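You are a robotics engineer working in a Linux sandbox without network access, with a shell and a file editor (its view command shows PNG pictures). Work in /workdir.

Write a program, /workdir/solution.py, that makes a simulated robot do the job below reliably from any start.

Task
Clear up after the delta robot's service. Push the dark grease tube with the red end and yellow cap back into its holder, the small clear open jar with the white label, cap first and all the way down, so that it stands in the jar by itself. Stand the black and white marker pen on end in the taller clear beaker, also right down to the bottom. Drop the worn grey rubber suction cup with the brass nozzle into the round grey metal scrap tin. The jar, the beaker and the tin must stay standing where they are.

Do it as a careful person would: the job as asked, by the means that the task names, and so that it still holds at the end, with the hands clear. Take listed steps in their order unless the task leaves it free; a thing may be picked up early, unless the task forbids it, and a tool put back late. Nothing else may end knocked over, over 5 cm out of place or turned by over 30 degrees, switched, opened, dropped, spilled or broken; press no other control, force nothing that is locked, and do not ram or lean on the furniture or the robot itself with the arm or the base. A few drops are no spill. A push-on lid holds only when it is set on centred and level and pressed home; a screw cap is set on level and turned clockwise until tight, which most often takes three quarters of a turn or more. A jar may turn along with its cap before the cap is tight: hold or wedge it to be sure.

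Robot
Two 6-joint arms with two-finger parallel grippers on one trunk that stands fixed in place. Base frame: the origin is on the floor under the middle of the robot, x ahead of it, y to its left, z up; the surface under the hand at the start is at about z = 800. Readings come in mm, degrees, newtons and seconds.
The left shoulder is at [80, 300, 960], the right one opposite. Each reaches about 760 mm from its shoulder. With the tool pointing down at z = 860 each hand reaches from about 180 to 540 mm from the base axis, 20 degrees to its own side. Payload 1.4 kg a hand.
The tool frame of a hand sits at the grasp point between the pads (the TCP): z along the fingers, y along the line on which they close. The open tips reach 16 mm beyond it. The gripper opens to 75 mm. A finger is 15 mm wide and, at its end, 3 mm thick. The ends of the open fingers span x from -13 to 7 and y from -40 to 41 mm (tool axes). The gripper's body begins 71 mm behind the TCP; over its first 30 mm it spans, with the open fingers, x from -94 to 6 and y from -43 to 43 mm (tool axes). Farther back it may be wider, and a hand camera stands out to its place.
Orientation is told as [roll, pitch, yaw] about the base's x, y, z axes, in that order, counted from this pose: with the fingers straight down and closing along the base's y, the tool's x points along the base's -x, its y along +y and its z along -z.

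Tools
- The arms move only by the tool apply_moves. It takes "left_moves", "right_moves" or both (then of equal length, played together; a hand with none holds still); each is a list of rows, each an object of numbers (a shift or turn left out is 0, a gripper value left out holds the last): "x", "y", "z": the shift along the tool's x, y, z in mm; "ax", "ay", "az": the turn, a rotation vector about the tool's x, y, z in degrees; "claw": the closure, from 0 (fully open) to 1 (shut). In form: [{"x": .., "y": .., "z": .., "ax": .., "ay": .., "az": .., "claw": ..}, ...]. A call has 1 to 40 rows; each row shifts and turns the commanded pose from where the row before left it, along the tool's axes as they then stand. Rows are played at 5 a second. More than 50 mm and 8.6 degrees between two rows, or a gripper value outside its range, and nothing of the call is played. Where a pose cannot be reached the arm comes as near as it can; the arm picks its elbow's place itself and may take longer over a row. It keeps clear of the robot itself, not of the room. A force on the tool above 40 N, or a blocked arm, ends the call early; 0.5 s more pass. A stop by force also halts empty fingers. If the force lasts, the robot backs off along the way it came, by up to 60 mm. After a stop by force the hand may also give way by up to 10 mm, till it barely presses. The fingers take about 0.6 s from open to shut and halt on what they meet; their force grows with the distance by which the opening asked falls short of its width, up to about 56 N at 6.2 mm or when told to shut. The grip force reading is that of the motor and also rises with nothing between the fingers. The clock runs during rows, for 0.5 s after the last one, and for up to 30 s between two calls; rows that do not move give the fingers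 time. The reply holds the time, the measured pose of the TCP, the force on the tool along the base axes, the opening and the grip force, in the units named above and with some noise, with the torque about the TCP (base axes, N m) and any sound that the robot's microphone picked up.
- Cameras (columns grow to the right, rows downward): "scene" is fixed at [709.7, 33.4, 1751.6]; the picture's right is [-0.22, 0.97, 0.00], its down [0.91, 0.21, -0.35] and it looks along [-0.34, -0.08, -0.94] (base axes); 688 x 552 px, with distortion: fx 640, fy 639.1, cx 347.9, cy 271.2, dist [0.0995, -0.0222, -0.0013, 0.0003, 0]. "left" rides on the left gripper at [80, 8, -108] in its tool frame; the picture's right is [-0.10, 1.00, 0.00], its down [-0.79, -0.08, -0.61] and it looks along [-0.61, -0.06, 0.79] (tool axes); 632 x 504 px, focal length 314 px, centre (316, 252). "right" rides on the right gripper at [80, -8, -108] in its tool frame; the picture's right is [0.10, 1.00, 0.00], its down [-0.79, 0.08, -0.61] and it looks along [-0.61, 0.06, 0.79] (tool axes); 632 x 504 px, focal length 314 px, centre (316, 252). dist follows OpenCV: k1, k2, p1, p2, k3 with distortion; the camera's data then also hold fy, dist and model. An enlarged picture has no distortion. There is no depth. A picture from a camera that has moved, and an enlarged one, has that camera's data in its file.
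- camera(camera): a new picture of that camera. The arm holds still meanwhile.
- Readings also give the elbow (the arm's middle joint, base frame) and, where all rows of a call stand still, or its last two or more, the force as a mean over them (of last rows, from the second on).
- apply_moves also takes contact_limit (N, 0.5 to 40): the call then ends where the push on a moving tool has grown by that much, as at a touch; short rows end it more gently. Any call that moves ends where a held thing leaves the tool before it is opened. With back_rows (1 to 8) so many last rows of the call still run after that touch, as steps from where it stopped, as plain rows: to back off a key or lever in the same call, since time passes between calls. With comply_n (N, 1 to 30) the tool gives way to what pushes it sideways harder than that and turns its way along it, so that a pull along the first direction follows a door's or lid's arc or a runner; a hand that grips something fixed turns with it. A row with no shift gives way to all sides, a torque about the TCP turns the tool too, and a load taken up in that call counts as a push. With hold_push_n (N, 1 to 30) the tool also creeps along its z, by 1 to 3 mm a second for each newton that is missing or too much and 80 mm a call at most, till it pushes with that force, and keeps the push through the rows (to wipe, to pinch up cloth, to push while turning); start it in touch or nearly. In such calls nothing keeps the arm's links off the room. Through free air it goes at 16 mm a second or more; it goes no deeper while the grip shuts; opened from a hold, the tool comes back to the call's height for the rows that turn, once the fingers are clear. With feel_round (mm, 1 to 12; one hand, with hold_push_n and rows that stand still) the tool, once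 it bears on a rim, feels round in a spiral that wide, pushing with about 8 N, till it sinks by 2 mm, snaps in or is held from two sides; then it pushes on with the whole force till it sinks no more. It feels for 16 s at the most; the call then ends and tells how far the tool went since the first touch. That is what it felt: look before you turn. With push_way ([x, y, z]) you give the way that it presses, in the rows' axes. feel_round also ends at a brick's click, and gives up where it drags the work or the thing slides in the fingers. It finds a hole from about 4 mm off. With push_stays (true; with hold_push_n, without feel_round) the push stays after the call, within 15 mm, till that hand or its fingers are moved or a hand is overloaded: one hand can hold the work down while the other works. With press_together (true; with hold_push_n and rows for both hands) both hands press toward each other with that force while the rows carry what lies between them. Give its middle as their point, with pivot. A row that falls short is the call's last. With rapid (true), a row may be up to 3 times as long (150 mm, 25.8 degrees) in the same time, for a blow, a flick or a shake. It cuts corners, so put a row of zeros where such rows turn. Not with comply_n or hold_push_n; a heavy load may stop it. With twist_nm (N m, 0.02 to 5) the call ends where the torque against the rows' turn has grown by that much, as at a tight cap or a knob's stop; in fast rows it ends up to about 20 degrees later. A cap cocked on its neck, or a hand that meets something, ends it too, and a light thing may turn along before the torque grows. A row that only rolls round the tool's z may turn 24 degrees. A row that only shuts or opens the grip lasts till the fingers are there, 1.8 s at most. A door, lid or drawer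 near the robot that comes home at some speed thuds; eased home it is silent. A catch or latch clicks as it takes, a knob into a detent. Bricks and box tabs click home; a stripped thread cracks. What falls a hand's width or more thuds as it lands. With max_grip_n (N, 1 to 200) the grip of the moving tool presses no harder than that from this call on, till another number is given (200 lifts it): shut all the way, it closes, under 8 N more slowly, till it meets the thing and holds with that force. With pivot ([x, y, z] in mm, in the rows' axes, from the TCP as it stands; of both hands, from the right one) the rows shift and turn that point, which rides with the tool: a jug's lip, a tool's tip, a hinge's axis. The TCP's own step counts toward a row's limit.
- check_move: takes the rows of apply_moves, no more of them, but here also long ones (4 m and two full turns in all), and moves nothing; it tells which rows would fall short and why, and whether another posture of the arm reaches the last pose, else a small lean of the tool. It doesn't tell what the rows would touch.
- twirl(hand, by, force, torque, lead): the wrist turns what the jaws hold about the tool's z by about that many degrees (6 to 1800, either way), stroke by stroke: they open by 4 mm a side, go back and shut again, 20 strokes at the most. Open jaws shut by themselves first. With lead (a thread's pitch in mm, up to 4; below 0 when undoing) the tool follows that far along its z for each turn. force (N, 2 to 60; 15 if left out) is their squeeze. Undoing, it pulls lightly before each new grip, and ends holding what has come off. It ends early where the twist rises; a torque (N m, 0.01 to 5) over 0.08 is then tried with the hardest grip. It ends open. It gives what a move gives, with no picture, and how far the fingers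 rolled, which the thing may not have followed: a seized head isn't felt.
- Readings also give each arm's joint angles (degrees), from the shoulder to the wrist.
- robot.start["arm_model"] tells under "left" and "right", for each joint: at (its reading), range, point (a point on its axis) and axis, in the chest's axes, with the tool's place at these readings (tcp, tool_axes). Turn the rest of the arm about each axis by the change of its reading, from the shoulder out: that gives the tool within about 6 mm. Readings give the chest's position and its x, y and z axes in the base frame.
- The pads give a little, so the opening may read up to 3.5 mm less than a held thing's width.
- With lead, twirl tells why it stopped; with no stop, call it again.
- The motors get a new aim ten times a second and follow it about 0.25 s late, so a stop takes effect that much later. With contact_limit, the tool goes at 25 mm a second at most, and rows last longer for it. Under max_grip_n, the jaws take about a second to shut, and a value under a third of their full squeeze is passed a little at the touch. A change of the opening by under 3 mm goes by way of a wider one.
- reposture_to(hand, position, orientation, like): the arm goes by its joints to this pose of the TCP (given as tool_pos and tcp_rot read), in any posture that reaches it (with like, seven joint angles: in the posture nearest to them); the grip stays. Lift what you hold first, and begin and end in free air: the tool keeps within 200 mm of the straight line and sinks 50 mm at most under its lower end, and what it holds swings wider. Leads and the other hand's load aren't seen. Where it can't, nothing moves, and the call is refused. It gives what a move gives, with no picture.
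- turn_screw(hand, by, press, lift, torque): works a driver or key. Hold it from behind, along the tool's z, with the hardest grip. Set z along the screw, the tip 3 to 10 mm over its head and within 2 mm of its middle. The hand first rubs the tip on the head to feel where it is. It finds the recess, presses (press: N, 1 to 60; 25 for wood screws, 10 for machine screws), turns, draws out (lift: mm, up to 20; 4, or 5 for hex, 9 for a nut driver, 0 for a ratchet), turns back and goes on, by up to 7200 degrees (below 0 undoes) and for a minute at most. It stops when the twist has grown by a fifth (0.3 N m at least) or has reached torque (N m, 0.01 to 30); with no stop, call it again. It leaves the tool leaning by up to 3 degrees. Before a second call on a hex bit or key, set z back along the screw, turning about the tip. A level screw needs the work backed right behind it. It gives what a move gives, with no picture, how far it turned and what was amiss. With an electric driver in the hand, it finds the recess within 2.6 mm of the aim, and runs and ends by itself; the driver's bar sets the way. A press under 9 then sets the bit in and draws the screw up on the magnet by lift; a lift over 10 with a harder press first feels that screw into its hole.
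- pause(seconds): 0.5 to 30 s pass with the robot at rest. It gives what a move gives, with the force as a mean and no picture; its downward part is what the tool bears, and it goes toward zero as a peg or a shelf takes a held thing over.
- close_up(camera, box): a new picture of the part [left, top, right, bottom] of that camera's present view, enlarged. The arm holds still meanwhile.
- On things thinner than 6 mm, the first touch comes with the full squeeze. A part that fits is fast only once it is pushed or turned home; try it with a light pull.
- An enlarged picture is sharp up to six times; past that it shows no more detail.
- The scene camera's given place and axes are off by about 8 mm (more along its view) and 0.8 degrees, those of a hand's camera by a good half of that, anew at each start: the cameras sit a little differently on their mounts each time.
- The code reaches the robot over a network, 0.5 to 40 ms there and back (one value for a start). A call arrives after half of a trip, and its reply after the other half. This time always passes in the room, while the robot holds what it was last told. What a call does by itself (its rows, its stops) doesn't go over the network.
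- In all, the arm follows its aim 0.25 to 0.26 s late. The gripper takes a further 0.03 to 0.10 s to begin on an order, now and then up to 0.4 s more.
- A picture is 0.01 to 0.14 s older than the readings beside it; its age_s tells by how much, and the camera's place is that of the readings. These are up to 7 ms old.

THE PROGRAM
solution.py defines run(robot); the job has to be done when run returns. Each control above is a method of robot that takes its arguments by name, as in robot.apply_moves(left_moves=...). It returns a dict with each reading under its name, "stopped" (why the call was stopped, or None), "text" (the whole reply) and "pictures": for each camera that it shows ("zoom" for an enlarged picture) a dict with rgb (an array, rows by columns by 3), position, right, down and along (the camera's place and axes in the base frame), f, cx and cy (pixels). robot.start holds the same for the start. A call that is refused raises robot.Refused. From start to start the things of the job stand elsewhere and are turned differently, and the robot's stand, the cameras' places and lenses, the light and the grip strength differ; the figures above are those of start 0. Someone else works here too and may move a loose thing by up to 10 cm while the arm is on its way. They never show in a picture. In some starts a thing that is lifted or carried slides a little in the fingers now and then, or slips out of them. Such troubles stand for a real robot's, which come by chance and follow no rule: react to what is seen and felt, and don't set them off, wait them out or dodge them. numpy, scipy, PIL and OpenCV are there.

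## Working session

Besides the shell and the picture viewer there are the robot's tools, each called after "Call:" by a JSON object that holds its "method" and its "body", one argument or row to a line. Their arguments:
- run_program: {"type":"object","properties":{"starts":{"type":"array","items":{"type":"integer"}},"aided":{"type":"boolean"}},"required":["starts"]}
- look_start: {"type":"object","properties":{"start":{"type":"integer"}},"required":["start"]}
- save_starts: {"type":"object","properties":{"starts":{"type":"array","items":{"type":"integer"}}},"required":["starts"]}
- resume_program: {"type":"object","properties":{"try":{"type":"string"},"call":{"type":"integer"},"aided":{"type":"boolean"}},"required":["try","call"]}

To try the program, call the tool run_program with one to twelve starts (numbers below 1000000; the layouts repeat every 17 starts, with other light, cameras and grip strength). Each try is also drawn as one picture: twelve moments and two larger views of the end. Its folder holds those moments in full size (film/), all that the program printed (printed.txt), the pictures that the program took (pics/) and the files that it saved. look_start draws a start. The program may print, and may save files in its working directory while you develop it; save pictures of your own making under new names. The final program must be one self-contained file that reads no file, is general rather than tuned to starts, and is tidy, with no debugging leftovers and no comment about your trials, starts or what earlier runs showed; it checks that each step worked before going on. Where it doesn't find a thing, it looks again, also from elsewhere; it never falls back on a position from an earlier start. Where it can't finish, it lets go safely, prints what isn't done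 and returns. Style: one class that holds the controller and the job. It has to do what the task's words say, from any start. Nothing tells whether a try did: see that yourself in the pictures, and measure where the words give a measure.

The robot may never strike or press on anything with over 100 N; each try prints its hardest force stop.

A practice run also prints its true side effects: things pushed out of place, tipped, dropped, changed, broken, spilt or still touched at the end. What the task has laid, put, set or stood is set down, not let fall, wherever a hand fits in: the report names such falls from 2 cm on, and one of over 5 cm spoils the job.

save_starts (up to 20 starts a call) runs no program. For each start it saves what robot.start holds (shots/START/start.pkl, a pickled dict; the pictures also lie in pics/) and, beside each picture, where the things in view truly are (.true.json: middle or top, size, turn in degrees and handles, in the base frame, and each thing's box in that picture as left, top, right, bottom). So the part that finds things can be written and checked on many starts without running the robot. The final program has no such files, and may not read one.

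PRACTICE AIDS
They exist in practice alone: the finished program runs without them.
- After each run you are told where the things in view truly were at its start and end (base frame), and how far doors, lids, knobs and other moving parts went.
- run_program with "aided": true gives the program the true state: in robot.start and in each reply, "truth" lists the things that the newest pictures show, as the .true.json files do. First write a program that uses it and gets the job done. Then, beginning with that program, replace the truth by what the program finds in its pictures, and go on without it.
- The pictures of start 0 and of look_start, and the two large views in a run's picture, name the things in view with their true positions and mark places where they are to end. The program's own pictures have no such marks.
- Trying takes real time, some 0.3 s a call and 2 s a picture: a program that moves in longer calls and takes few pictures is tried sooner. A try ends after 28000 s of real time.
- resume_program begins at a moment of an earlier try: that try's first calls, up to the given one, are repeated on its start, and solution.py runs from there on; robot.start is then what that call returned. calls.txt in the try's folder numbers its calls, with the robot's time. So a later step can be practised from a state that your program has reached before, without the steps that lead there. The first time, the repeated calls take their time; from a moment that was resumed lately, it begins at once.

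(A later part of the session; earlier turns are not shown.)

Call:
{"method": "run_program", "body": {
  "starts": [4,6,7,8,9,10,11,13,14],
  "aided": true
}}

```text
start 4: the program ran to its end; ended at 180 s after 154 calls; force stops 0; side effects: none; picture: runs/011_start4/film.png
truly, at the start (base frame, mm): grease tube middle [420.0, 200.0, 875.0], turned -90.0 degrees; nut jar middle [480.0, 70.0, 834.0], turned -90.0 degrees; worn suction cup middle [526.0, -177.0, 823.0], turned 81.0 degrees; scrap tin middle [641.0, -113.0, 830.0], turned -102.0 degrees; marker pen middle [370.0, -70.0, 809.0], turned -90.0 degrees; water beaker middle [473.0, -85.0, 850.0], turned -157.0 degrees; down key middle [538.0, -292.0, 867.0], slid to -0.0 (shut 0.0, open 4.0); up key middle [608.0, -292.0, 867.0], slid to -0.0 (shut 0.0, open 4.0); red reject tray middle [590.0, 350.0, 815.0], turned -93.0 degrees; home key middle [538.0, -480.0, 867.0], slid to -0.0 (shut 0.0, open 4.0); sample tile middle [590.0, 185.0, 809.0], turned -89.0 degrees; blue tile tray middle [590.0, 185.0, 815.0], turned -88.0 degrees; spray bottle middle [550.0, 510.0, 935.0], turned -10.0 degrees; turn key middle [602.0, -480.0, 867.0], slid to -0.0 (shut 0.0, open 4.0); cycle stop key middle [538.0, -535.0, 867.0], slid to -0.0 (shut 0.0, open 4.0); spray bottle trigger middle [514.0, 516.0, 1025.0], turned to -0.0 degrees (shut 0.0, open 20.0)
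truly, at the end (base frame, mm): grease tube middle [482.0, 69.0, 879.0], turned -30.0 degrees; nut jar middle [480.0, 70.0, 834.0], turned -90.0 degrees; worn suction cup middle [650.0, -97.0, 837.0], turned 79.0 degrees; scrap tin middle [641.0, -113.0, 830.0], turned -102.0 degrees; marker pen middle [486.0, -84.0, 871.0], turned 27.0 degrees; water beaker middle [475.0, -84.0, 850.0], turned -157.0 degrees; down key middle [538.0, -292.0, 867.0], slid to -0.0 (shut 0.0, open 4.0); out key middle [530.0, -385.0, 867.0], slid to -0.0 (shut 0.0, open 4.0); spray bottle trigger middle [514.0, 516.0, 1025.0], turned to -0.0 degrees (shut 0.0, open 20.0); jog-left key middle [574.0, -342.0, 867.0], slid to -0.0 (shut 0.0, open 4.0); home key middle [538.0, -480.0, 867.0], slid to -0.0 (shut 0.0, open 4.0); up key middle [608.0, -292.0, 867.0], slid to -0.0 (shut 0.0, open 4.0); jog-right key middle [574.0, -428.0, 867.0], slid to -0.0 (shut 0.0, open 4.0); spray bottle middle [550.0, 510.0, 935.0], turned -10.0 degrees; red reject tray middle [590.0, 350.0, 815.0], turned -93.0 degrees; in key middle [616.0, -385.0, 867.0], slid to -0.0 (shut 0.0, open 4.0)
truly, parts that move: down key slides from 0 (shut) to 4 (open) mm: -0 at the start, -0 to -0 on the way, -0 at the end; up key slides from 0 (shut) to 4 (open) mm: -0 at the start, -0 to -0 on the way, -0 at the end; home key slides from 0 (shut) to 4 (open) mm: -0 at the start, -0 to -0 on the way, -0 at the end; turn key slides from 0 (shut) to 4 (open) mm: -0 at the start, -0 to -0 on the way, -0 at the end; cycle stop key slides from 0 (shut) to 4 (open) mm: -0 at the start, -0 to -0 on the way, -0 at the end; spray bottle trigger turns from 0 (shut) to 20 (open) degrees: -0 at the start, -0 to -0 on the way,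 -0 at the end; start key slides from 0 (shut) to 4 (open) mm: -0 at the start, -0 to -0 on the way, -0 at the end; reset key slides from 0 (shut) to 4 (open) mm: -0 at the start, -0 to -0 on the way, -0 at the end
65 TROUBLE the pen is no longer where it was
calls 155 cpu 35

start 6: the program ran to its end; ended at 180 s after 162 calls; force stops 0; side effects: none; picture: runs/011_start6/film.png
truly, at the start (base frame, mm): grease tube middle [420.0, 200.0, 875.0], turned -90.0 degrees; nut jar middle [480.0, 70.0, 834.0], turned -90.0 degrees; worn suction cup middle [597.0, -211.0, 823.0], turned -100.0 degrees; scrap tin middle [685.0, -67.0, 830.0], turned 9.0 degrees; marker pen middle [370.0, -70.0, 809.0], turned -90.0 degrees; water beaker middle [511.0, -40.0, 850.0], turned 8.0 degrees; down key middle [538.0, -292.0, 867.0], slid to -0.0 (shut 0.0, open 4.0); jog-left key middle [574.0, -342.0, 867.0], slid to -0.0 (shut 0.0, open 4.0); up key middle [608.0, -292.0, 867.0], slid to -0.0 (shut 0.0, open 4.0); red reject tray middle [590.0, 350.0, 815.0], turned -93.0 degrees; jog-right key middle [574.0, -428.0, 867.0], slid to -0.0 (shut 0.0, open 4.0); home key middle [538.0, -480.0, 867.0], slid to -0.0 (shut 0.0, open 4.0); in key middle [616.0, -385.0, 867.0], slid to -0.0 (shut 0.0, open 4.0); sample tile middle [590.0, 185.0, 809.0], turned -89.0 degrees; blue tile tray middle [590.0, 185.0, 815.0], turned -88.0 degrees; spray bottle middle [550.0, 510.0, 935.0], turned -10.0 degrees
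truly, at the end (base frame, mm): grease tube middle [484.0, 68.0, 879.0], turned -31.0 degrees; nut jar middle [480.0, 70.0, 834.0], turned -90.0 degrees; worn suction cup middle [702.0, -62.0, 837.0], turned -36.0 degrees; scrap tin middle [685.0, -67.0, 830.0], turned 9.0 degrees; marker pen middle [512.0, -37.0, 871.0], turned 34.0 degrees; water beaker middle [511.0, -40.0, 850.0], turned 8.0 degrees; down key middle [538.0, -292.0, 867.0], slid to -0.0 (shut 0.0, open 4.0); out key middle [530.0, -385.0, 867.0], slid to -0.0 (shut 0.0, open 4.0); spray bottle trigger middle [514.0, 516.0, 1025.0], turned to -0.0 degrees (shut 0.0, open 20.0); jog-left key middle [574.0, -342.0, 867.0], slid to -0.0 (shut 0.0, open 4.0); home key middle [538.0, -480.0, 867.0], slid to -0.0 (shut 0.0, open 4.0); jog-right key middle [574.0, -428.0, 867.0], slid to -0.0 (shut 0.0, open 4.0); up key middle [608.0, -292.0, 867.0], slid to -0.0 (shut 0.0, open 4.0); spray bottle middle [550.0, 510.0, 935.0], turned -10.0 degrees; in key middle [616.0, -385.0, 867.0], slid to -0.0 (shut 0.0, open 4.0); red reject tray middle [590.0, 350.0, 815.0], turned -93.0 degrees
truly, parts that move: down key slides from 0 (shut) to 4 (open) mm: -0 at the start, -0 to -0 on the way, -0 at the end; jog-left key slides from 0 (shut) to 4 (open) mm: -0 at the start, -0 to -0 on the way, -0 at the end; up key slides from 0 (shut) to 4 (open) mm: -0 at the start, -0 to -0 on the way, -0 at the end; jog-right key slides from 0 (shut) to 4 (open) mm: -0 at the start, -0 to -0 on the way, -0 at the end; home key slides from 0 (shut) to 4 (open) mm: -0 at the start, -0 to -0 on the way, -0 at the end; in key slides from 0 (shut) to 4 (open) mm: -0 at the start, -0 to -0 on the way, -0 at the end; turn key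 slides from 0 (shut) to 4 (open) mm: -0 at the start, -0 to -0 on the way, -0 at the end; cycle stop key slides from 0 (shut) to 4 (open) mm: -0 at the start, -0 to -0 on the way, -0 at the end
calls 163 cpu 33

start 7: the program ran to its end; ended at 3 s after 2 calls; force stops 0; side effects: none; picture: runs/011_start7/film.png
truly, at the start (base frame, mm): grease tube middle [420.0, 250.0, 875.0], turned -90.0 degrees; nut jar middle [480.0, 120.0, 834.0], turned -90.0 degrees; worn suction cup middle [519.0, -153.0, 823.0], turned 87.0 degrees; scrap tin middle [592.0, 58.0, 830.0], turned 105.0 degrees; marker pen middle [370.0, -20.0, 809.0], turned -90.0 degrees; water beaker middle [609.0, -103.0, 850.0], turned 22.0 degrees; out key middle [530.0, -335.0, 867.0], slid to -0.0 (shut 0.0, open 4.0); down key middle [538.0, -242.0, 867.0], slid to -0.0 (shut 0.0, open 4.0); jog-left key middle [574.0, -292.0, 867.0], slid to -0.0 (shut 0.0, open 4.0); home key middle [538.0, -430.0, 867.0], slid to -0.0 (shut 0.0, open 4.0); jog-right key middle [574.0, -378.0, 867.0], slid to -0.0 (shut 0.0, open 4.0); up key middle [608.0, -242.0, 867.0], slid to -0.0 (shut 0.0, open 4.0); in key middle [616.0, -335.0, 867.0], slid to -0.0 (shut 0.0, open 4.0); cycle stop key middle [538.0, -485.0, 867.0], slid to -0.0 (shut 0.0, open 4.0); turn key middle [602.0, -430.0, 867.0], slid to -0.0 (shut 0.0, open 4.0); start key middle [602.0, -485.0, 867.0], slid to -0.0 (shut 0.0, open 4.0)
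truly, at the end (base frame, mm): grease tube middle [420.0, 250.0, 875.0], turned -90.0 degrees; nut jar middle [480.0, 120.0, 834.0], turned -90.0 degrees; worn suction cup middle [519.0, -153.0, 823.0], turned 87.0 degrees; scrap tin middle [592.0, 58.0, 830.0], turned 105.0 degrees; marker pen middle [370.0, -20.0, 809.0], turned -90.0 degrees; water beaker middle [609.0, -103.0, 850.0], turned 22.0 degrees; out key middle [530.0, -335.0, 867.0], slid to -0.0 (shut 0.0, open 4.0); down key middle [538.0, -242.0, 867.0], slid to -0.0 (shut 0.0, open 4.0); jog-left key middle [574.0, -292.0, 867.0], slid to -0.0 (shut 0.0, open 4.0); home key middle [538.0, -430.0, 867.0], slid to -0.0 (shut 0.0, open 4.0); jog-right key middle [574.0, -378.0, 867.0], slid to -0.0 (shut 0.0, open 4.0); up key middle [608.0, -242.0, 867.0], slid to -0.0 (shut 0.0, open 4.0); in key middle [616.0, -335.0, 867.0], slid to -0.0 (shut 0.0, open 4.0); cycle stop key middle [538.0, -485.0, 867.0], slid to -0.0 (shut 0.0, open 4.0); turn key middle [602.0, -430.0, 867.0], slid to -0.0 (shut 0.0, open 4.0); start key middle [602.0, -485.0, 867.0], slid to -0.0 (shut 0.0, open 4.0)
truly, parts that move: out key slides from 0 (shut) to 4 (open) mm: -0 at the start, -0 to -0 on the way, -0 at the end; down key slides from 0 (shut) to 4 (open) mm: -0 at the start, -0 to -0 on the way, -0 at the end; jog-left key slides from 0 (shut) to 4 (open) mm: -0 at the start, -0 to -0 on the way, -0 at the end; home key slides from 0 (shut) to 4 (open) mm: -0 at the start, -0 to -0 on the way, -0 at the end; jog-right key slides from 0 (shut) to 4 (open) mm: -0 at the start, -0 to -0 on the way, -0 at the end; up key slides from 0 (shut) to 4 (open) mm: -0 at the start, -0 to -0 on the way, -0 at the end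; in key slides from 0 (shut) to 4 (open) mm: -0 at the start, -0 to -0 on the way, -0 at the end; cycle stop key slides from 0 (shut) to 4 (open) mm: -0 at the start, -0 to -0 on the way, -0 at the end
n()
    ~~~~~~~~~~~~~^^
  File "solution.py", line 1383, in run
    self.prepare()
    ~~~~~~~~~~~~^^
  File "solution.py", line 1377, in prepare
    self.park(hand)
    ~~~~~~~~~^^^^^^
  File "solution.py", line 1144, in park
    self.travel(hand, goal, None if self.load(hand) else FULL_GAP)
    ~~~~~~~~~~~^^^^^^^^^^^^^^^^^^^^^^^^^^^^^^^^^^^^^^^^^^^^^^^^^^^
  File "solution.py", line 1138, in travel
    self.follow(hand, best[1], 18 if load else 28, gap, exact=False)
    ~~~~~~~~~~~^^^^^^^^^^^^^^^^^^^^^^^^^^^^^^^^^^^^^^^^^^^^^^^^^^^^^
  File "solution.py", line 1461, in follow
    try: super().follow(hand, path, pace, *a, **k)
         ~~~~~~~~~~~~~~^^^^^^^^^^^^^^^^^^^^^^^^^^^
  File "solution.py", line 1111, in follow
    raise RuntimeError(f"the {hand} arm did not get where it should: {stopped or 'it fell short'}")
RuntimeError: the left arm did not get where it should: it fell short

calls 3 cpu 0

start 8: the program ran to its end; ended at 172 s after 153 calls; force stops 0; side effects: none; picture: runs/011_start8/film.png
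truly, at the start (base frame, mm): grease tube middle [420.0, 250.0, 875.0], turned -90.0 degrees; nut jar middle [480.0, 120.0, 834.0], turned -90.0 degrees; worn suction cup middle [478.0, -81.0, 823.0], turned 115.0 degrees; scrap tin middle [579.0, 2.0, 830.0], turned -174.0 degrees; marker pen middle [370.0, -20.0, 809.0], turned -90.0 degrees; water beaker middle [577.0, -124.0, 850.0], turned -123.0 degrees; out key middle [530.0, -335.0, 867.0], slid to -0.0 (shut 0.0, open 4.0); down key middle [538.0, -242.0, 867.0], slid to -0.0 (shut 0.0, open 4.0); jog-left key middle [574.0, -292.0, 867.0], slid to -0.0 (shut 0.0, open 4.0); home key middle [538.0, -430.0, 867.0], slid to -0.0 (shut 0.0, open 4.0); up key middle [608.0, -242.0, 867.0], slid to -0.0 (shut 0.0, open 4.0); cycle stop key middle [538.0, -485.0, 867.0], slid to -0.0 (shut 0.0, open 4.0); turn key middle [602.0, -430.0, 867.0], slid to -0.0 (shut 0.0, open 4.0); start key middle [602.0, -485.0, 867.0], slid to -0.0 (shut 0.0, open 4.0); reset key middle [538.0, -540.0, 867.0], slid to -0.0 (shut 0.0, open 4.0); sample tile middle [590.0, 235.0, 809.0], turned -89.0 degrees
truly, at the end (base frame, mm): grease tube middle [480.0, 119.0, 879.0], turned -21.0 degrees; nut jar middle [480.0, 120.0, 834.0], turned -90.0 degrees; worn suction cup middle [598.0, 4.0, 837.0], turned 130.0 degrees; scrap tin middle [579.0, 2.0, 830.0], turned -174.0 degrees; marker pen middle [581.0, -124.0, 871.0], turned 14.0 degrees; water beaker middle [576.0, -124.0, 850.0], turned -122.0 degrees; out key middle [530.0, -335.0, 867.0], slid to -0.0 (shut 0.0, open 4.0); down key middle [538.0, -242.0, 867.0], slid to -0.0 (shut 0.0, open 4.0); jog-left key middle [574.0, -292.0, 867.0], slid to -0.0 (shut 0.0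, open 4.0); home key middle [538.0, -430.0, 867.0], slid to -0.0 (shut 0.0, open 4.0); jog-right key middle [574.0, -378.0, 867.0], slid to -0.0 (shut 0.0, open 4.0); cycle stop key middle [538.0, -485.0, 867.0], slid to -0.0 (shut 0.0, open 4.0); spray bottle trigger middle [514.0, 566.0, 1025.0], turned to -0.0 degrees (shut 0.0, open 20.0); sample tile middle [590.0, 235.0, 809.0], turned -89.0 degrees; up key middle [608.0, -242.0, 867.0], slid to -0.0 (shut 0.0, open 4.0); blue tile tray middle [590.0, 235.0, 815.0], turned -88.0 degrees
truly, parts that move: out key slides from 0 (shut) to 4 (open) mm: -0 at the start, -0 to -0 on the way, -0 at the end; down key slides from 0 (shut) to 4 (open) mm: -0 at the start, -0 to -0 on the way, -0 at the end; jog-left key slides from 0 (shut) to 4 (open) mm: -0 at the start, -0 to -0 on the way, -0 at the end; home key slides from 0 (shut) to 4 (open) mm: -0 at the start, -0 to -0 on the way, -0 at the end; up key slides from 0 (shut) to 4 (open) mm: -0 at the start, -0 to -0 on the way, -0 at the end; cycle stop key slides from 0 (shut) to 4 (open) mm: -0 at the start, -0 to -0 on the way, -0 at the end; turn key slides from 0 (shut) to 4 (open) mm: -0 at the start, -0 to -0 on the way, -0 at the end; start key slides from 0 (shut) to 4 (open) mm: -0 at the start, -0 to -0 on the way, -0 at the end
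144 TROUBLE neither hand can get at the cup
145 TROUBLE neither hand can get at the cup
146 TROUBLE neither hand can get at the cup
147 TROUBLE neither hand can get at the cup
148 TROUBLE neither hand can get at the cup
153 Not done: the cup is not in the tin: neither hand can get at the cup.
calls 154 cpu 37

start 9: the program ran to its end; ended at 185 s after 165 calls; force stops 0; side effects: none; picture: runs/011_start9/film.png
truly, at the start (base frame, mm): grease tube middle [420.0, 200.0, 875.0], turned -90.0 degrees; nut jar middle [480.0, 70.0, 834.0], turned -90.0 degrees; worn suction cup middle [508.0, -186.0, 823.0], turned -127.0 degrees; scrap tin middle [663.0, -55.0, 830.0], turned -60.0 degrees; marker pen middle [370.0, -70.0, 809.0], turned -90.0 degrees; water beaker middle [515.0, -52.0, 850.0], turned -81.0 degrees; down key middle [538.0, -292.0, 867.0], slid to -0.0 (shut 0.0, open 4.0); jog-left key middle [574.0, -342.0, 867.0], slid to -0.0 (shut 0.0, open 4.0); red reject tray middle [590.0, 350.0, 815.0], turned -93.0 degrees; up key middle [608.0, -292.0, 867.0], slid to -0.0 (shut 0.0, open 4.0); home key middle [538.0, -480.0, 867.0], slid to -0.0 (shut 0.0, open 4.0); sample tile middle [590.0, 185.0, 809.0], turned -89.0 degrees; in key middle [616.0, -385.0, 867.0], slid to -0.0 (shut 0.0, open 4.0); blue tile tray middle [590.0, 185.0, 815.0], turned -88.0 degrees; spray bottle middle [550.0, 510.0, 935.0], turned -10.0 degrees; turn key middle [602.0, -480.0, 867.0], slid to -0.0 (shut 0.0, open 4.0)
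truly, at the end (base frame, mm): grease tube middle [484.0, 68.0, 879.0], turned -29.0 degrees; nut jar middle [480.0, 70.0, 834.0], turned -90.0 degrees; worn suction cup middle [674.0, -48.0, 838.0], turned -70.0 degrees; scrap tin middle [663.0, -55.0, 830.0], turned -60.0 degrees; marker pen middle [515.0, -50.0, 871.0], turned 34.0 degrees; water beaker middle [515.0, -52.0, 850.0], turned -81.0 degrees; down key middle [538.0, -292.0, 867.0], slid to -0.0 (shut 0.0, open 4.0); out key middle [530.0, -385.0, 867.0], slid to -0.0 (shut 0.0, open 4.0); spray bottle trigger middle [514.0, 516.0, 1025.0], turned to -0.0 degrees (shut 0.0, open 20.0); jog-left key middle [574.0, -342.0, 867.0], slid to -0.0 (shut 0.0, open 4.0); home key middle [538.0, -480.0, 867.0], slid to -0.0 (shut 0.0, open 4.0); up key middle [608.0, -292.0, 867.0], slid to -0.0 (shut 0.0, open 4.0); jog-right key middle [574.0, -428.0, 867.0], slid to -0.0 (shut 0.0, open 4.0); spray bottle middle [550.0, 510.0, 935.0], turned -10.0 degrees; red reject tray middle [590.0, 350.0, 815.0], turned -93.0 degrees; in key middle [616.0, -385.0, 867.0], slid to -0.0 (shut 0.0, open 4.0)
truly, parts that move: down key slides from 0 (shut) to 4 (open) mm: -0 at the start, -0 to -0 on the way, -0 at the end; jog-left key slides from 0 (shut) to 4 (open) mm: -0 at the start, -0 to -0 on the way, -0 at the end; up key slides from 0 (shut) to 4 (open) mm: -0 at the start, -0 to -0 on the way, -0 at the end; home key slides from 0 (shut) to 4 (open) mm: -0 at the start, -0 to -0 on the way, -0 at the end; in key slides from 0 (shut) to 4 (open) mm: -0 at the start, -0 to -0 on the way, -0 at the end; turn key slides from 0 (shut) to 4 (open) mm: -0 at the start, -0 to -0 on the way, -0 at the end; cycle stop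 key slides from 0 (shut) to 4 (open) mm: -0 at the start, -0 to -0 on the way, -0 at the end; start key slides from 0 (shut) to 4 (open) mm: -0 at the start, -0 to -0 on the way, -0 at the end
76 TROUBLE the right arm did not get where it should: it fell short
calls 166 cpu 38

start 10: the program ran to its end; ended at 202 s after 172 calls; force stops 0; side effects: none; picture: runs/011_start10/film.png
truly, at the start (base frame, mm): grease tube middle [420.0, 200.0, 875.0], turned -90.0 degrees; nut jar middle [480.0, 70.0, 834.0], turned -90.0 degrees; worn suction cup middle [531.0, -172.0, 823.0], turned 27.0 degrees; scrap tin middle [708.0, -92.0, 830.0], turned -41.0 degrees; marker pen middle [370.0, -70.0, 809.0], turned -90.0 degrees; water beaker middle [509.0, -33.0, 850.0], turned -69.0 degrees; down key middle [538.0, -292.0, 867.0], slid to -0.0 (shut 0.0, open 4.0); jog-left key middle [574.0, -342.0, 867.0], slid to -0.0 (shut 0.0, open 4.0); up key middle [608.0, -292.0, 867.0], slid to -0.0 (shut 0.0, open 4.0); red reject tray middle [590.0, 350.0, 815.0], turned -93.0 degrees; home key middle [538.0, -480.0, 867.0], slid to -0.0 (shut 0.0, open 4.0); sample tile middle [590.0, 185.0, 809.0], turned -89.0 degrees; blue tile tray middle [590.0, 185.0, 815.0], turned -88.0 degrees; spray bottle middle [550.0, 510.0, 935.0], turned -10.0 degrees; turn key middle [602.0, -480.0, 867.0], slid to -0.0 (shut 0.0, open 4.0); cycle stop key middle [538.0, -535.0, 867.0], slid to -0.0 (shut 0.0, open 4.0)
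truly, at the end (base frame, mm): grease tube middle [485.0, 67.0, 879.0], turned -31.0 degrees; nut jar middle [480.0, 70.0, 834.0], turned -90.0 degrees; worn suction cup middle [717.0, -90.0, 838.0], turned 32.0 degrees; scrap tin middle [708.0, -92.0, 830.0], turned -42.0 degrees; marker pen middle [511.0, -33.0, 871.0], turned 24.0 degrees; water beaker middle [509.0, -33.0, 850.0], turned -69.0 degrees; down key middle [538.0, -292.0, 867.0], slid to -0.0 (shut 0.0, open 4.0); out key middle [530.0, -385.0, 867.0], slid to -0.0 (shut 0.0, open 4.0); spray bottle trigger middle [514.0, 516.0, 1025.0], turned to -0.0 degrees (shut 0.0, open 20.0); jog-left key middle [574.0, -342.0, 867.0], slid to -0.0 (shut 0.0, open 4.0); home key middle [538.0, -480.0, 867.0], slid to -0.0 (shut 0.0, open 4.0); up key middle [608.0, -292.0, 867.0], slid to -0.0 (shut 0.0, open 4.0); jog-right key middle [574.0, -428.0, 867.0], slid to -0.0 (shut 0.0, open 4.0); spray bottle middle [550.0, 510.0, 935.0], turned -10.0 degrees; in key middle [616.0, -385.0, 867.0], slid to -0.0 (shut 0.0, open 4.0); red reject tray middle [590.0, 350.0, 815.0], turned -93.0 degrees
truly, parts that move: down key slides from 0 (shut) to 4 (open) mm: -0 at the start, -0 to -0 on the way, -0 at the end; jog-left key slides from 0 (shut) to 4 (open) mm: -0 at the start, -0 to -0 on the way, -0 at the end; up key slides from 0 (shut) to 4 (open) mm: -0 at the start, -0 to -0 on the way, -0 at the end; home key slides from 0 (shut) to 4 (open) mm: -0 at the start, -0 to -0 on the way, -0 at the end; turn key slides from 0 (shut) to 4 (open) mm: -0 at the start, -0 to -0 on the way, -0 at the end; cycle stop key slides from 0 (shut) to 4 (open) mm: -0 at the start, -0 to -0 on the way, -0 at the end; start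 key slides from 0 (shut) to 4 (open) mm: -0 at the start, -0 to -0 on the way, -0 at the end; reset key slides from 0 (shut) to 4 (open) mm: -0 at the start, -0 to -0 on the way, -0 at the end
72 TROUBLE the right arm did not get where it should: stopped in row 5 (right hand): the held thing left the tool; the commanded pose is now the measured one
calls 173 cpu 36

start 11: the program ran to its end; ended at 186 s after 161 calls; force stops 0; side effects: none; picture: runs/011_start11/film.png
truly, at the start (base frame, mm): grease tube middle [420.0, 250.0, 875.0], turned -90.0 degrees; nut jar middle [480.0, 120.0, 834.0], turned -90.0 degrees; worn suction cup middle [480.0, -153.0, 823.0], turned 41.0 degrees; scrap tin middle [647.0, 42.0, 830.0], turned -83.0 degrees; marker pen middle [370.0, -20.0, 809.0], turned -90.0 degrees; water beaker middle [598.0, -120.0, 850.0], turned -50.0 degrees; out key middle [530.0, -335.0, 867.0], slid to -0.0 (shut 0.0, open 4.0); down key middle [538.0, -242.0, 867.0], slid to -0.0 (shut 0.0, open 4.0); jog-left key middle [574.0, -292.0, 867.0], slid to -0.0 (shut 0.0, open 4.0); home key middle [538.0, -430.0, 867.0], slid to -0.0 (shut 0.0, open 4.0); up key middle [608.0, -242.0, 867.0], slid to -0.0 (shut 0.0, open 4.0); cycle stop key middle [538.0, -485.0, 867.0], slid to -0.0 (shut 0.0, open 4.0); turn key middle [602.0, -430.0, 867.0], slid to -0.0 (shut 0.0, open 4.0); start key middle [602.0, -485.0, 867.0], slid to -0.0 (shut 0.0, open 4.0); sample tile middle [590.0, 235.0, 809.0], turned -89.0 degrees; blue tile tray middle [590.0, 235.0, 815.0], turned -88.0 degrees
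truly, at the end (base frame, mm): grease tube middle [480.0, 120.0, 879.0], turned -140.0 degrees; nut jar middle [480.0, 120.0, 834.0], turned -90.0 degrees; worn suction cup middle [654.0, 47.0, 838.0], turned 116.0 degrees; scrap tin middle [647.0, 42.0, 830.0], turned -83.0 degrees; marker pen middle [601.0, -121.0, 871.0], turned -14.0 degrees; water beaker middle [598.0, -120.0, 850.0], turned -50.0 degrees; out key middle [530.0, -335.0, 867.0], slid to -0.0 (shut 0.0, open 4.0); down key middle [538.0, -242.0, 867.0], slid to -0.0 (shut 0.0, open 4.0); jog-left key middle [574.0, -292.0, 867.0], slid to -0.0 (shut 0.0, open 4.0); home key middle [538.0, -430.0, 867.0], slid to -0.0 (shut 0.0, open 4.0); jog-right key middle [574.0, -378.0, 867.0], slid to -0.0 (shut 0.0, open 4.0); spray bottle trigger middle [514.0, 566.0, 1025.0], turned to -0.0 degrees (shut 0.0, open 20.0); cycle stop key middle [538.0, -485.0, 867.0], slid to -0.0 (shut 0.0, open 4.0); up key middle [608.0, -242.0, 867.0], slid to -0.0 (shut 0.0, open 4.0); sample tile middle [590.0, 235.0, 809.0], turned -89.0 degrees; blue tile tray middle [590.0, 235.0, 815.0], turned -88.0 degrees
truly, parts that move: out key slides from 0 (shut) to 4 (open) mm: -0 at the start, -0 to -0 on the way, -0 at the end; down key slides from 0 (shut) to 4 (open) mm: -0 at the start, -0 to -0 on the way, -0 at the end; jog-left key slides from 0 (shut) to 4 (open) mm: -0 at the start, -0 to -0 on the way, -0 at the end; home key slides from 0 (shut) to 4 (open) mm: -0 at the start, -0 to -0 on the way, -0 at the end; up key slides from 0 (shut) to 4 (open) mm: -0 at the start, -0 to -0 on the way, -0 at the end; cycle stop key slides from 0 (shut) to 4 (open) mm: -0 at the start, -0 to -0 on the way, -0 at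 the end; turn key slides from 0 (shut) to 4 (open) mm: -0 at the start, -0 to -0 on the way, -0 at the end; start key slides from 0 (shut) to 4 (open) mm: -0 at the start, -0 to -0 on the way, -0 at the end
calls 162 cpu 33

start 13: the program ran to its end; ended at 177 s after 156 calls; force stops 0; side effects: none; picture: runs/011_start13/film.png
truly, at the start (base frame, mm): grease tube middle [470.0, 200.0, 875.0], turned -90.0 degrees; nut jar middle [530.0, 70.0, 834.0], turned -90.0 degrees; worn suction cup middle [584.0, -180.0, 823.0], turned 51.0 degrees; scrap tin middle [711.0, -36.0, 830.0], turned -46.0 degrees; marker pen middle [420.0, -70.0, 809.0], turned -90.0 degrees; water beaker middle [576.0, -35.0, 850.0], turned -43.0 degrees; down key middle [588.0, -292.0, 867.0], slid to -0.0 (shut 0.0, open 4.0); jog-left key middle [624.0, -342.0, 867.0], slid to -0.0 (shut 0.0, open 4.0); red reject tray middle [640.0, 350.0, 815.0], turned -93.0 degrees; home key middle [588.0, -480.0, 867.0], slid to -0.0 (shut 0.0, open 4.0); up key middle [658.0, -292.0, 867.0], slid to -0.0 (shut 0.0, open 4.0); sample tile middle [640.0, 185.0, 809.0], turned -89.0 degrees; in key middle [666.0, -385.0, 867.0], slid to -0.0 (shut 0.0, open 4.0); blue tile tray middle [640.0, 185.0, 815.0], turned -88.0 degrees; spray bottle middle [600.0, 510.0, 935.0], turned -10.0 degrees; cycle stop key middle [588.0, -535.0, 867.0], slid to -0.0 (shut 0.0, open 4.0)
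truly, at the end (base frame, mm): grease tube middle [534.0, 69.0, 879.0], turned -30.0 degrees; nut jar middle [530.0, 70.0, 834.0], turned -90.0 degrees; worn suction cup middle [718.0, -19.0, 837.0], turned 113.0 degrees; scrap tin middle [711.0, -36.0, 830.0], turned -46.0 degrees; marker pen middle [579.0, -31.0, 871.0], turned 38.0 degrees; water beaker middle [575.0, -35.0, 850.0], turned -42.0 degrees; down key middle [588.0, -292.0, 867.0], slid to -0.0 (shut 0.0, open 4.0); out key middle [580.0, -385.0, 867.0], slid to -0.0 (shut 0.0, open 4.0); spray bottle trigger middle [564.0, 516.0, 1025.0], turned to -0.0 degrees (shut 0.0, open 20.0); jog-left key middle [624.0, -342.0, 867.0], slid to -0.0 (shut 0.0, open 4.0); home key middle [588.0, -480.0, 867.0], slid to -0.0 (shut 0.0, open 4.0); jog-right key middle [624.0, -428.0, 867.0], slid to -0.0 (shut 0.0, open 4.0); up key middle [658.0, -292.0, 867.0], slid to -0.0 (shut 0.0, open 4.0); spray bottle middle [600.0, 510.0, 935.0], turned -10.0 degrees; cycle stop key middle [588.0, -535.0, 867.0], slid to -0.0 (shut 0.0, open 4.0); red reject tray middle [640.0, 350.0, 815.0], turned -93.0 degrees
truly, parts that move: down key slides from 0 (shut) to 4 (open) mm: -0 at the start, -0 to -0 on the way, -0 at the end; jog-left key slides from 0 (shut) to 4 (open) mm: -0 at the start, -0 to -0 on the way, -0 at the end; home key slides from 0 (shut) to 4 (open) mm: -0 at the start, -0 to -0 on the way, -0 at the end; up key slides from 0 (shut) to 4 (open) mm: -0 at the start, -0 to -0 on the way, -0 at the end; in key slides from 0 (shut) to 4 (open) mm: -0 at the start, -0 to -0 on the way, -0 at the end; cycle stop key slides from 0 (shut) to 4 (open) mm: -0 at the start, -0 to -0 on the way, -0 at the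 end; turn key slides from 0 (shut) to 4 (open) mm: -0 at the start, -0 to -0 on the way, -0 at the end; start key slides from 0 (shut) to 4 (open) mm: -0 at the start, -0 to -0 on the way, -0 at the end
calls 157 cpu 35

start 14: the program ran to its end; ended at 197 s after 160 calls; force stops 0; side effects: none; picture: runs/011_start14/film.png
truly, at the start (base frame, mm): grease tube middle [420.0, 200.0, 875.0], turned -90.0 degrees; nut jar middle [480.0, 70.0, 834.0], turned -90.0 degrees; worn suction cup middle [539.0, -204.0, 823.0], turned 130.0 degrees; scrap tin middle [616.0, -93.0, 830.0], turned 4.0 degrees; marker pen middle [370.0, -70.0, 809.0], turned -90.0 degrees; water beaker middle [479.0, -96.0, 850.0], turned 101.0 degrees; down key middle [538.0, -292.0, 867.0], slid to -0.0 (shut 0.0, open 4.0); up key middle [608.0, -292.0, 867.0], slid to -0.0 (shut 0.0, open 4.0); red reject tray middle [590.0, 350.0, 815.0], turned -93.0 degrees; home key middle [538.0, -480.0, 867.0], slid to -0.0 (shut 0.0, open 4.0); sample tile middle [590.0, 185.0, 809.0], turned -89.0 degrees; blue tile tray middle [590.0, 185.0, 815.0], turned -88.0 degrees; spray bottle middle [550.0, 510.0, 935.0], turned -10.0 degrees; turn key middle [602.0, -480.0, 867.0], slid to -0.0 (shut 0.0, open 4.0); spray bottle trigger middle [514.0, 516.0, 1025.0], turned to -0.0 degrees (shut 0.0, open 20.0); tile chip middle [614.0, -114.0, 809.0], turned 4.0 degrees
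truly, at the end (base frame, mm): grease tube middle [483.0, 67.0, 879.0], turned -30.0 degrees; nut jar middle [480.0, 70.0, 834.0], turned -90.0 degrees; worn suction cup middle [624.0, -86.0, 838.0], turned 58.0 degrees; scrap tin middle [617.0, -93.0, 830.0], turned 4.0 degrees; marker pen middle [484.0, -94.0, 871.0], turned 22.0 degrees; water beaker middle [479.0, -96.0, 850.0], turned 101.0 degrees; down key middle [538.0, -292.0, 867.0], slid to -0.0 (shut 0.0, open 4.0); out key middle [530.0, -385.0, 867.0], slid to -0.0 (shut 0.0, open 4.0); spray bottle trigger middle [514.0, 516.0, 1025.0], turned to -0.0 degrees (shut 0.0, open 20.0); jog-left key middle [574.0, -342.0, 867.0], slid to -0.0 (shut 0.0, open 4.0); up key middle [608.0, -292.0, 867.0], slid to -0.0 (shut 0.0, open 4.0); home key middle [538.0, -480.0, 867.0], slid to -0.0 (shut 0.0, open 4.0); jog-right key middle [574.0, -428.0, 867.0], slid to -0.0 (shut 0.0, open 4.0); spray bottle middle [550.0, 510.0, 935.0], turned -10.0 degrees; red reject tray middle [590.0, 350.0, 815.0], turned -93.0 degrees; in key middle [616.0, -385.0, 867.0], slid to -0.0 (shut 0.0, open 4.0)
truly, parts that move: down key slides from 0 (shut) to 4 (open) mm: -0 at the start, -0 to -0 on the way, -0 at the end; up key slides from 0 (shut) to 4 (open) mm: -0 at the start, -0 to -0 on the way, -0 at the end; home key slides from 0 (shut) to 4 (open) mm: -0 at the start, -0 to -0 on the way, -0 at the end; turn key slides from 0 (shut) to 4 (open) mm: -0 at the start, -0 to -0 on the way, -0 at the end; spray bottle trigger turns from 0 (shut) to 20 (open) degrees: -0 at the start, -0 to -0 on the way, -0 at the end; start key slides from 0 (shut) to 4 (open) mm: -0 at the start, -0 to -0 on the way, -0 at the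 end; mode dial turns from 0 (shut) to 90 (open) degrees: 45 at the start, 45 to 45 on the way, 45 at the end; out key slides from 0 (shut) to 4 (open) mm: -0 at the start, -0 to -0 on the way, -0 at the end
70 TROUBLE the right arm did not get where it should: stopped in row 5 (right hand): the held thing left the tool; the commanded pose is now the measured one
calls 161 cpu 37
```

```bash
cd /workdir && wc -l src/*.py && cat runs/011_start7/notes.txt | head -50; cat runs/011_start7/printed.txt; cat runs/011_start7/calls.txt
```

```text
  219 src/p1.py
  287 src/p2.py
   86 src/p3.py
  391 src/p4.py
  409 src/p5.py
 1392 total
#1 move left 7 rows t 1.9 pos [218.8 299.3 895.4] F [3.1 1.2 0.5] gap 75.0 0.1  
     reached left off [-13.3  -0.8  -1.3  -0.   -0.4  -0. ] lead [13.4  0.8  1.2  0.   0.4  0. ]
#2 move left 14 rows t 2.6 pos [218.8 299.3 895.3] F [2.2 0.7 0.6] gap 75.0 0.0  
     reached left off [124.   -5.8  43.6 -16.1  50.1 -31.8] lead [ -39.2  -18.1 -125.5   16.1  -50.2   32. ]
Traceback (most recent call last):
  File "solution.py", line 1471, in run
    Dev(_spy).run()
    ~~~~~~~~~~~~~^^
  File "solution.py", line 1383, in run
    self.prepare()
    ~~~~~~~~~~~~^^
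  File "solution.py", line 1377, in prepare
    self.park(hand)
    ~~~~~~~~~^^^^^^
  File "solution.py", line 1144, in park
    self.travel(hand, goal, None if self.load(hand) else FULL_GAP)
    ~~~~~~~~~~~^^^^^^^^^^^^^^^^^^^^^^^^^^^^^^^^^^^^^^^^^^^^^^^^^^^
  File "solution.py", line 1138, in travel
    self.follow(hand, best[1], 18 if load else 28, gap, exact=False)
    ~~~~~~~~~~~^^^^^^^^^^^^^^^^^^^^^^^^^^^^^^^^^^^^^^^^^^^^^^^^^^^^^
  File "solution.py", line 1461, in follow
    try: super().follow(hand, path, pace, *a, **k)
         ~~~~~~~~~~~~~~^^^^^^^^^^^^^^^^^^^^^^^^^^^
  File "solution.py", line 1111, in follow
    raise RuntimeError(f"the {hand} arm did not get where it should: {stopped or 'it fell short'}")
RuntimeError: the left arm did not get where it should: it fell short
n()
    ~~~~~~~~~~~~~^^
  File "solution.py", line 1383, in run
    self.prepare()
    ~~~~~~~~~~~~^^
  File "solution.py", line 1377, in prepare
    self.park(hand)
    ~~~~~~~~~^^^^^^
  File "solution.py", line 1144, in park
    self.travel(hand, goal, None if self.load(hand) else FULL_GAP)
    ~~~~~~~~~~~^^^^^^^^^^^^^^^^^^^^^^^^^^^^^^^^^^^^^^^^^^^^^^^^^^^
  File "solution.py", line 1138, in travel
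    self.follow(hand, best[1], 18 if load else 28, gap, exact=False)
    ~~~~~~~~~~~^^^^^^^^^^^^^^^^^^^^^^^^^^^^^^^^^^^^^^^^^^^^^^^^^^^^^
  File "solution.py", line 1461, in follow
    try: super().follow(hand, path, pace, *a, **k)
         ~~~~~~~~~~~~~~^^^^^^^^^^^^^^^^^^^^^^^^^^^
  File "solution.py", line 1111, in follow
    raise RuntimeError(f"the {hand} arm did not get where it should: {stopped or 'it fell short'}")
RuntimeError: the left arm did not get where it should: it fell short

calls 3 cpu 0
1 1.9 s apply_moves
2 2.6 s apply_moves
```

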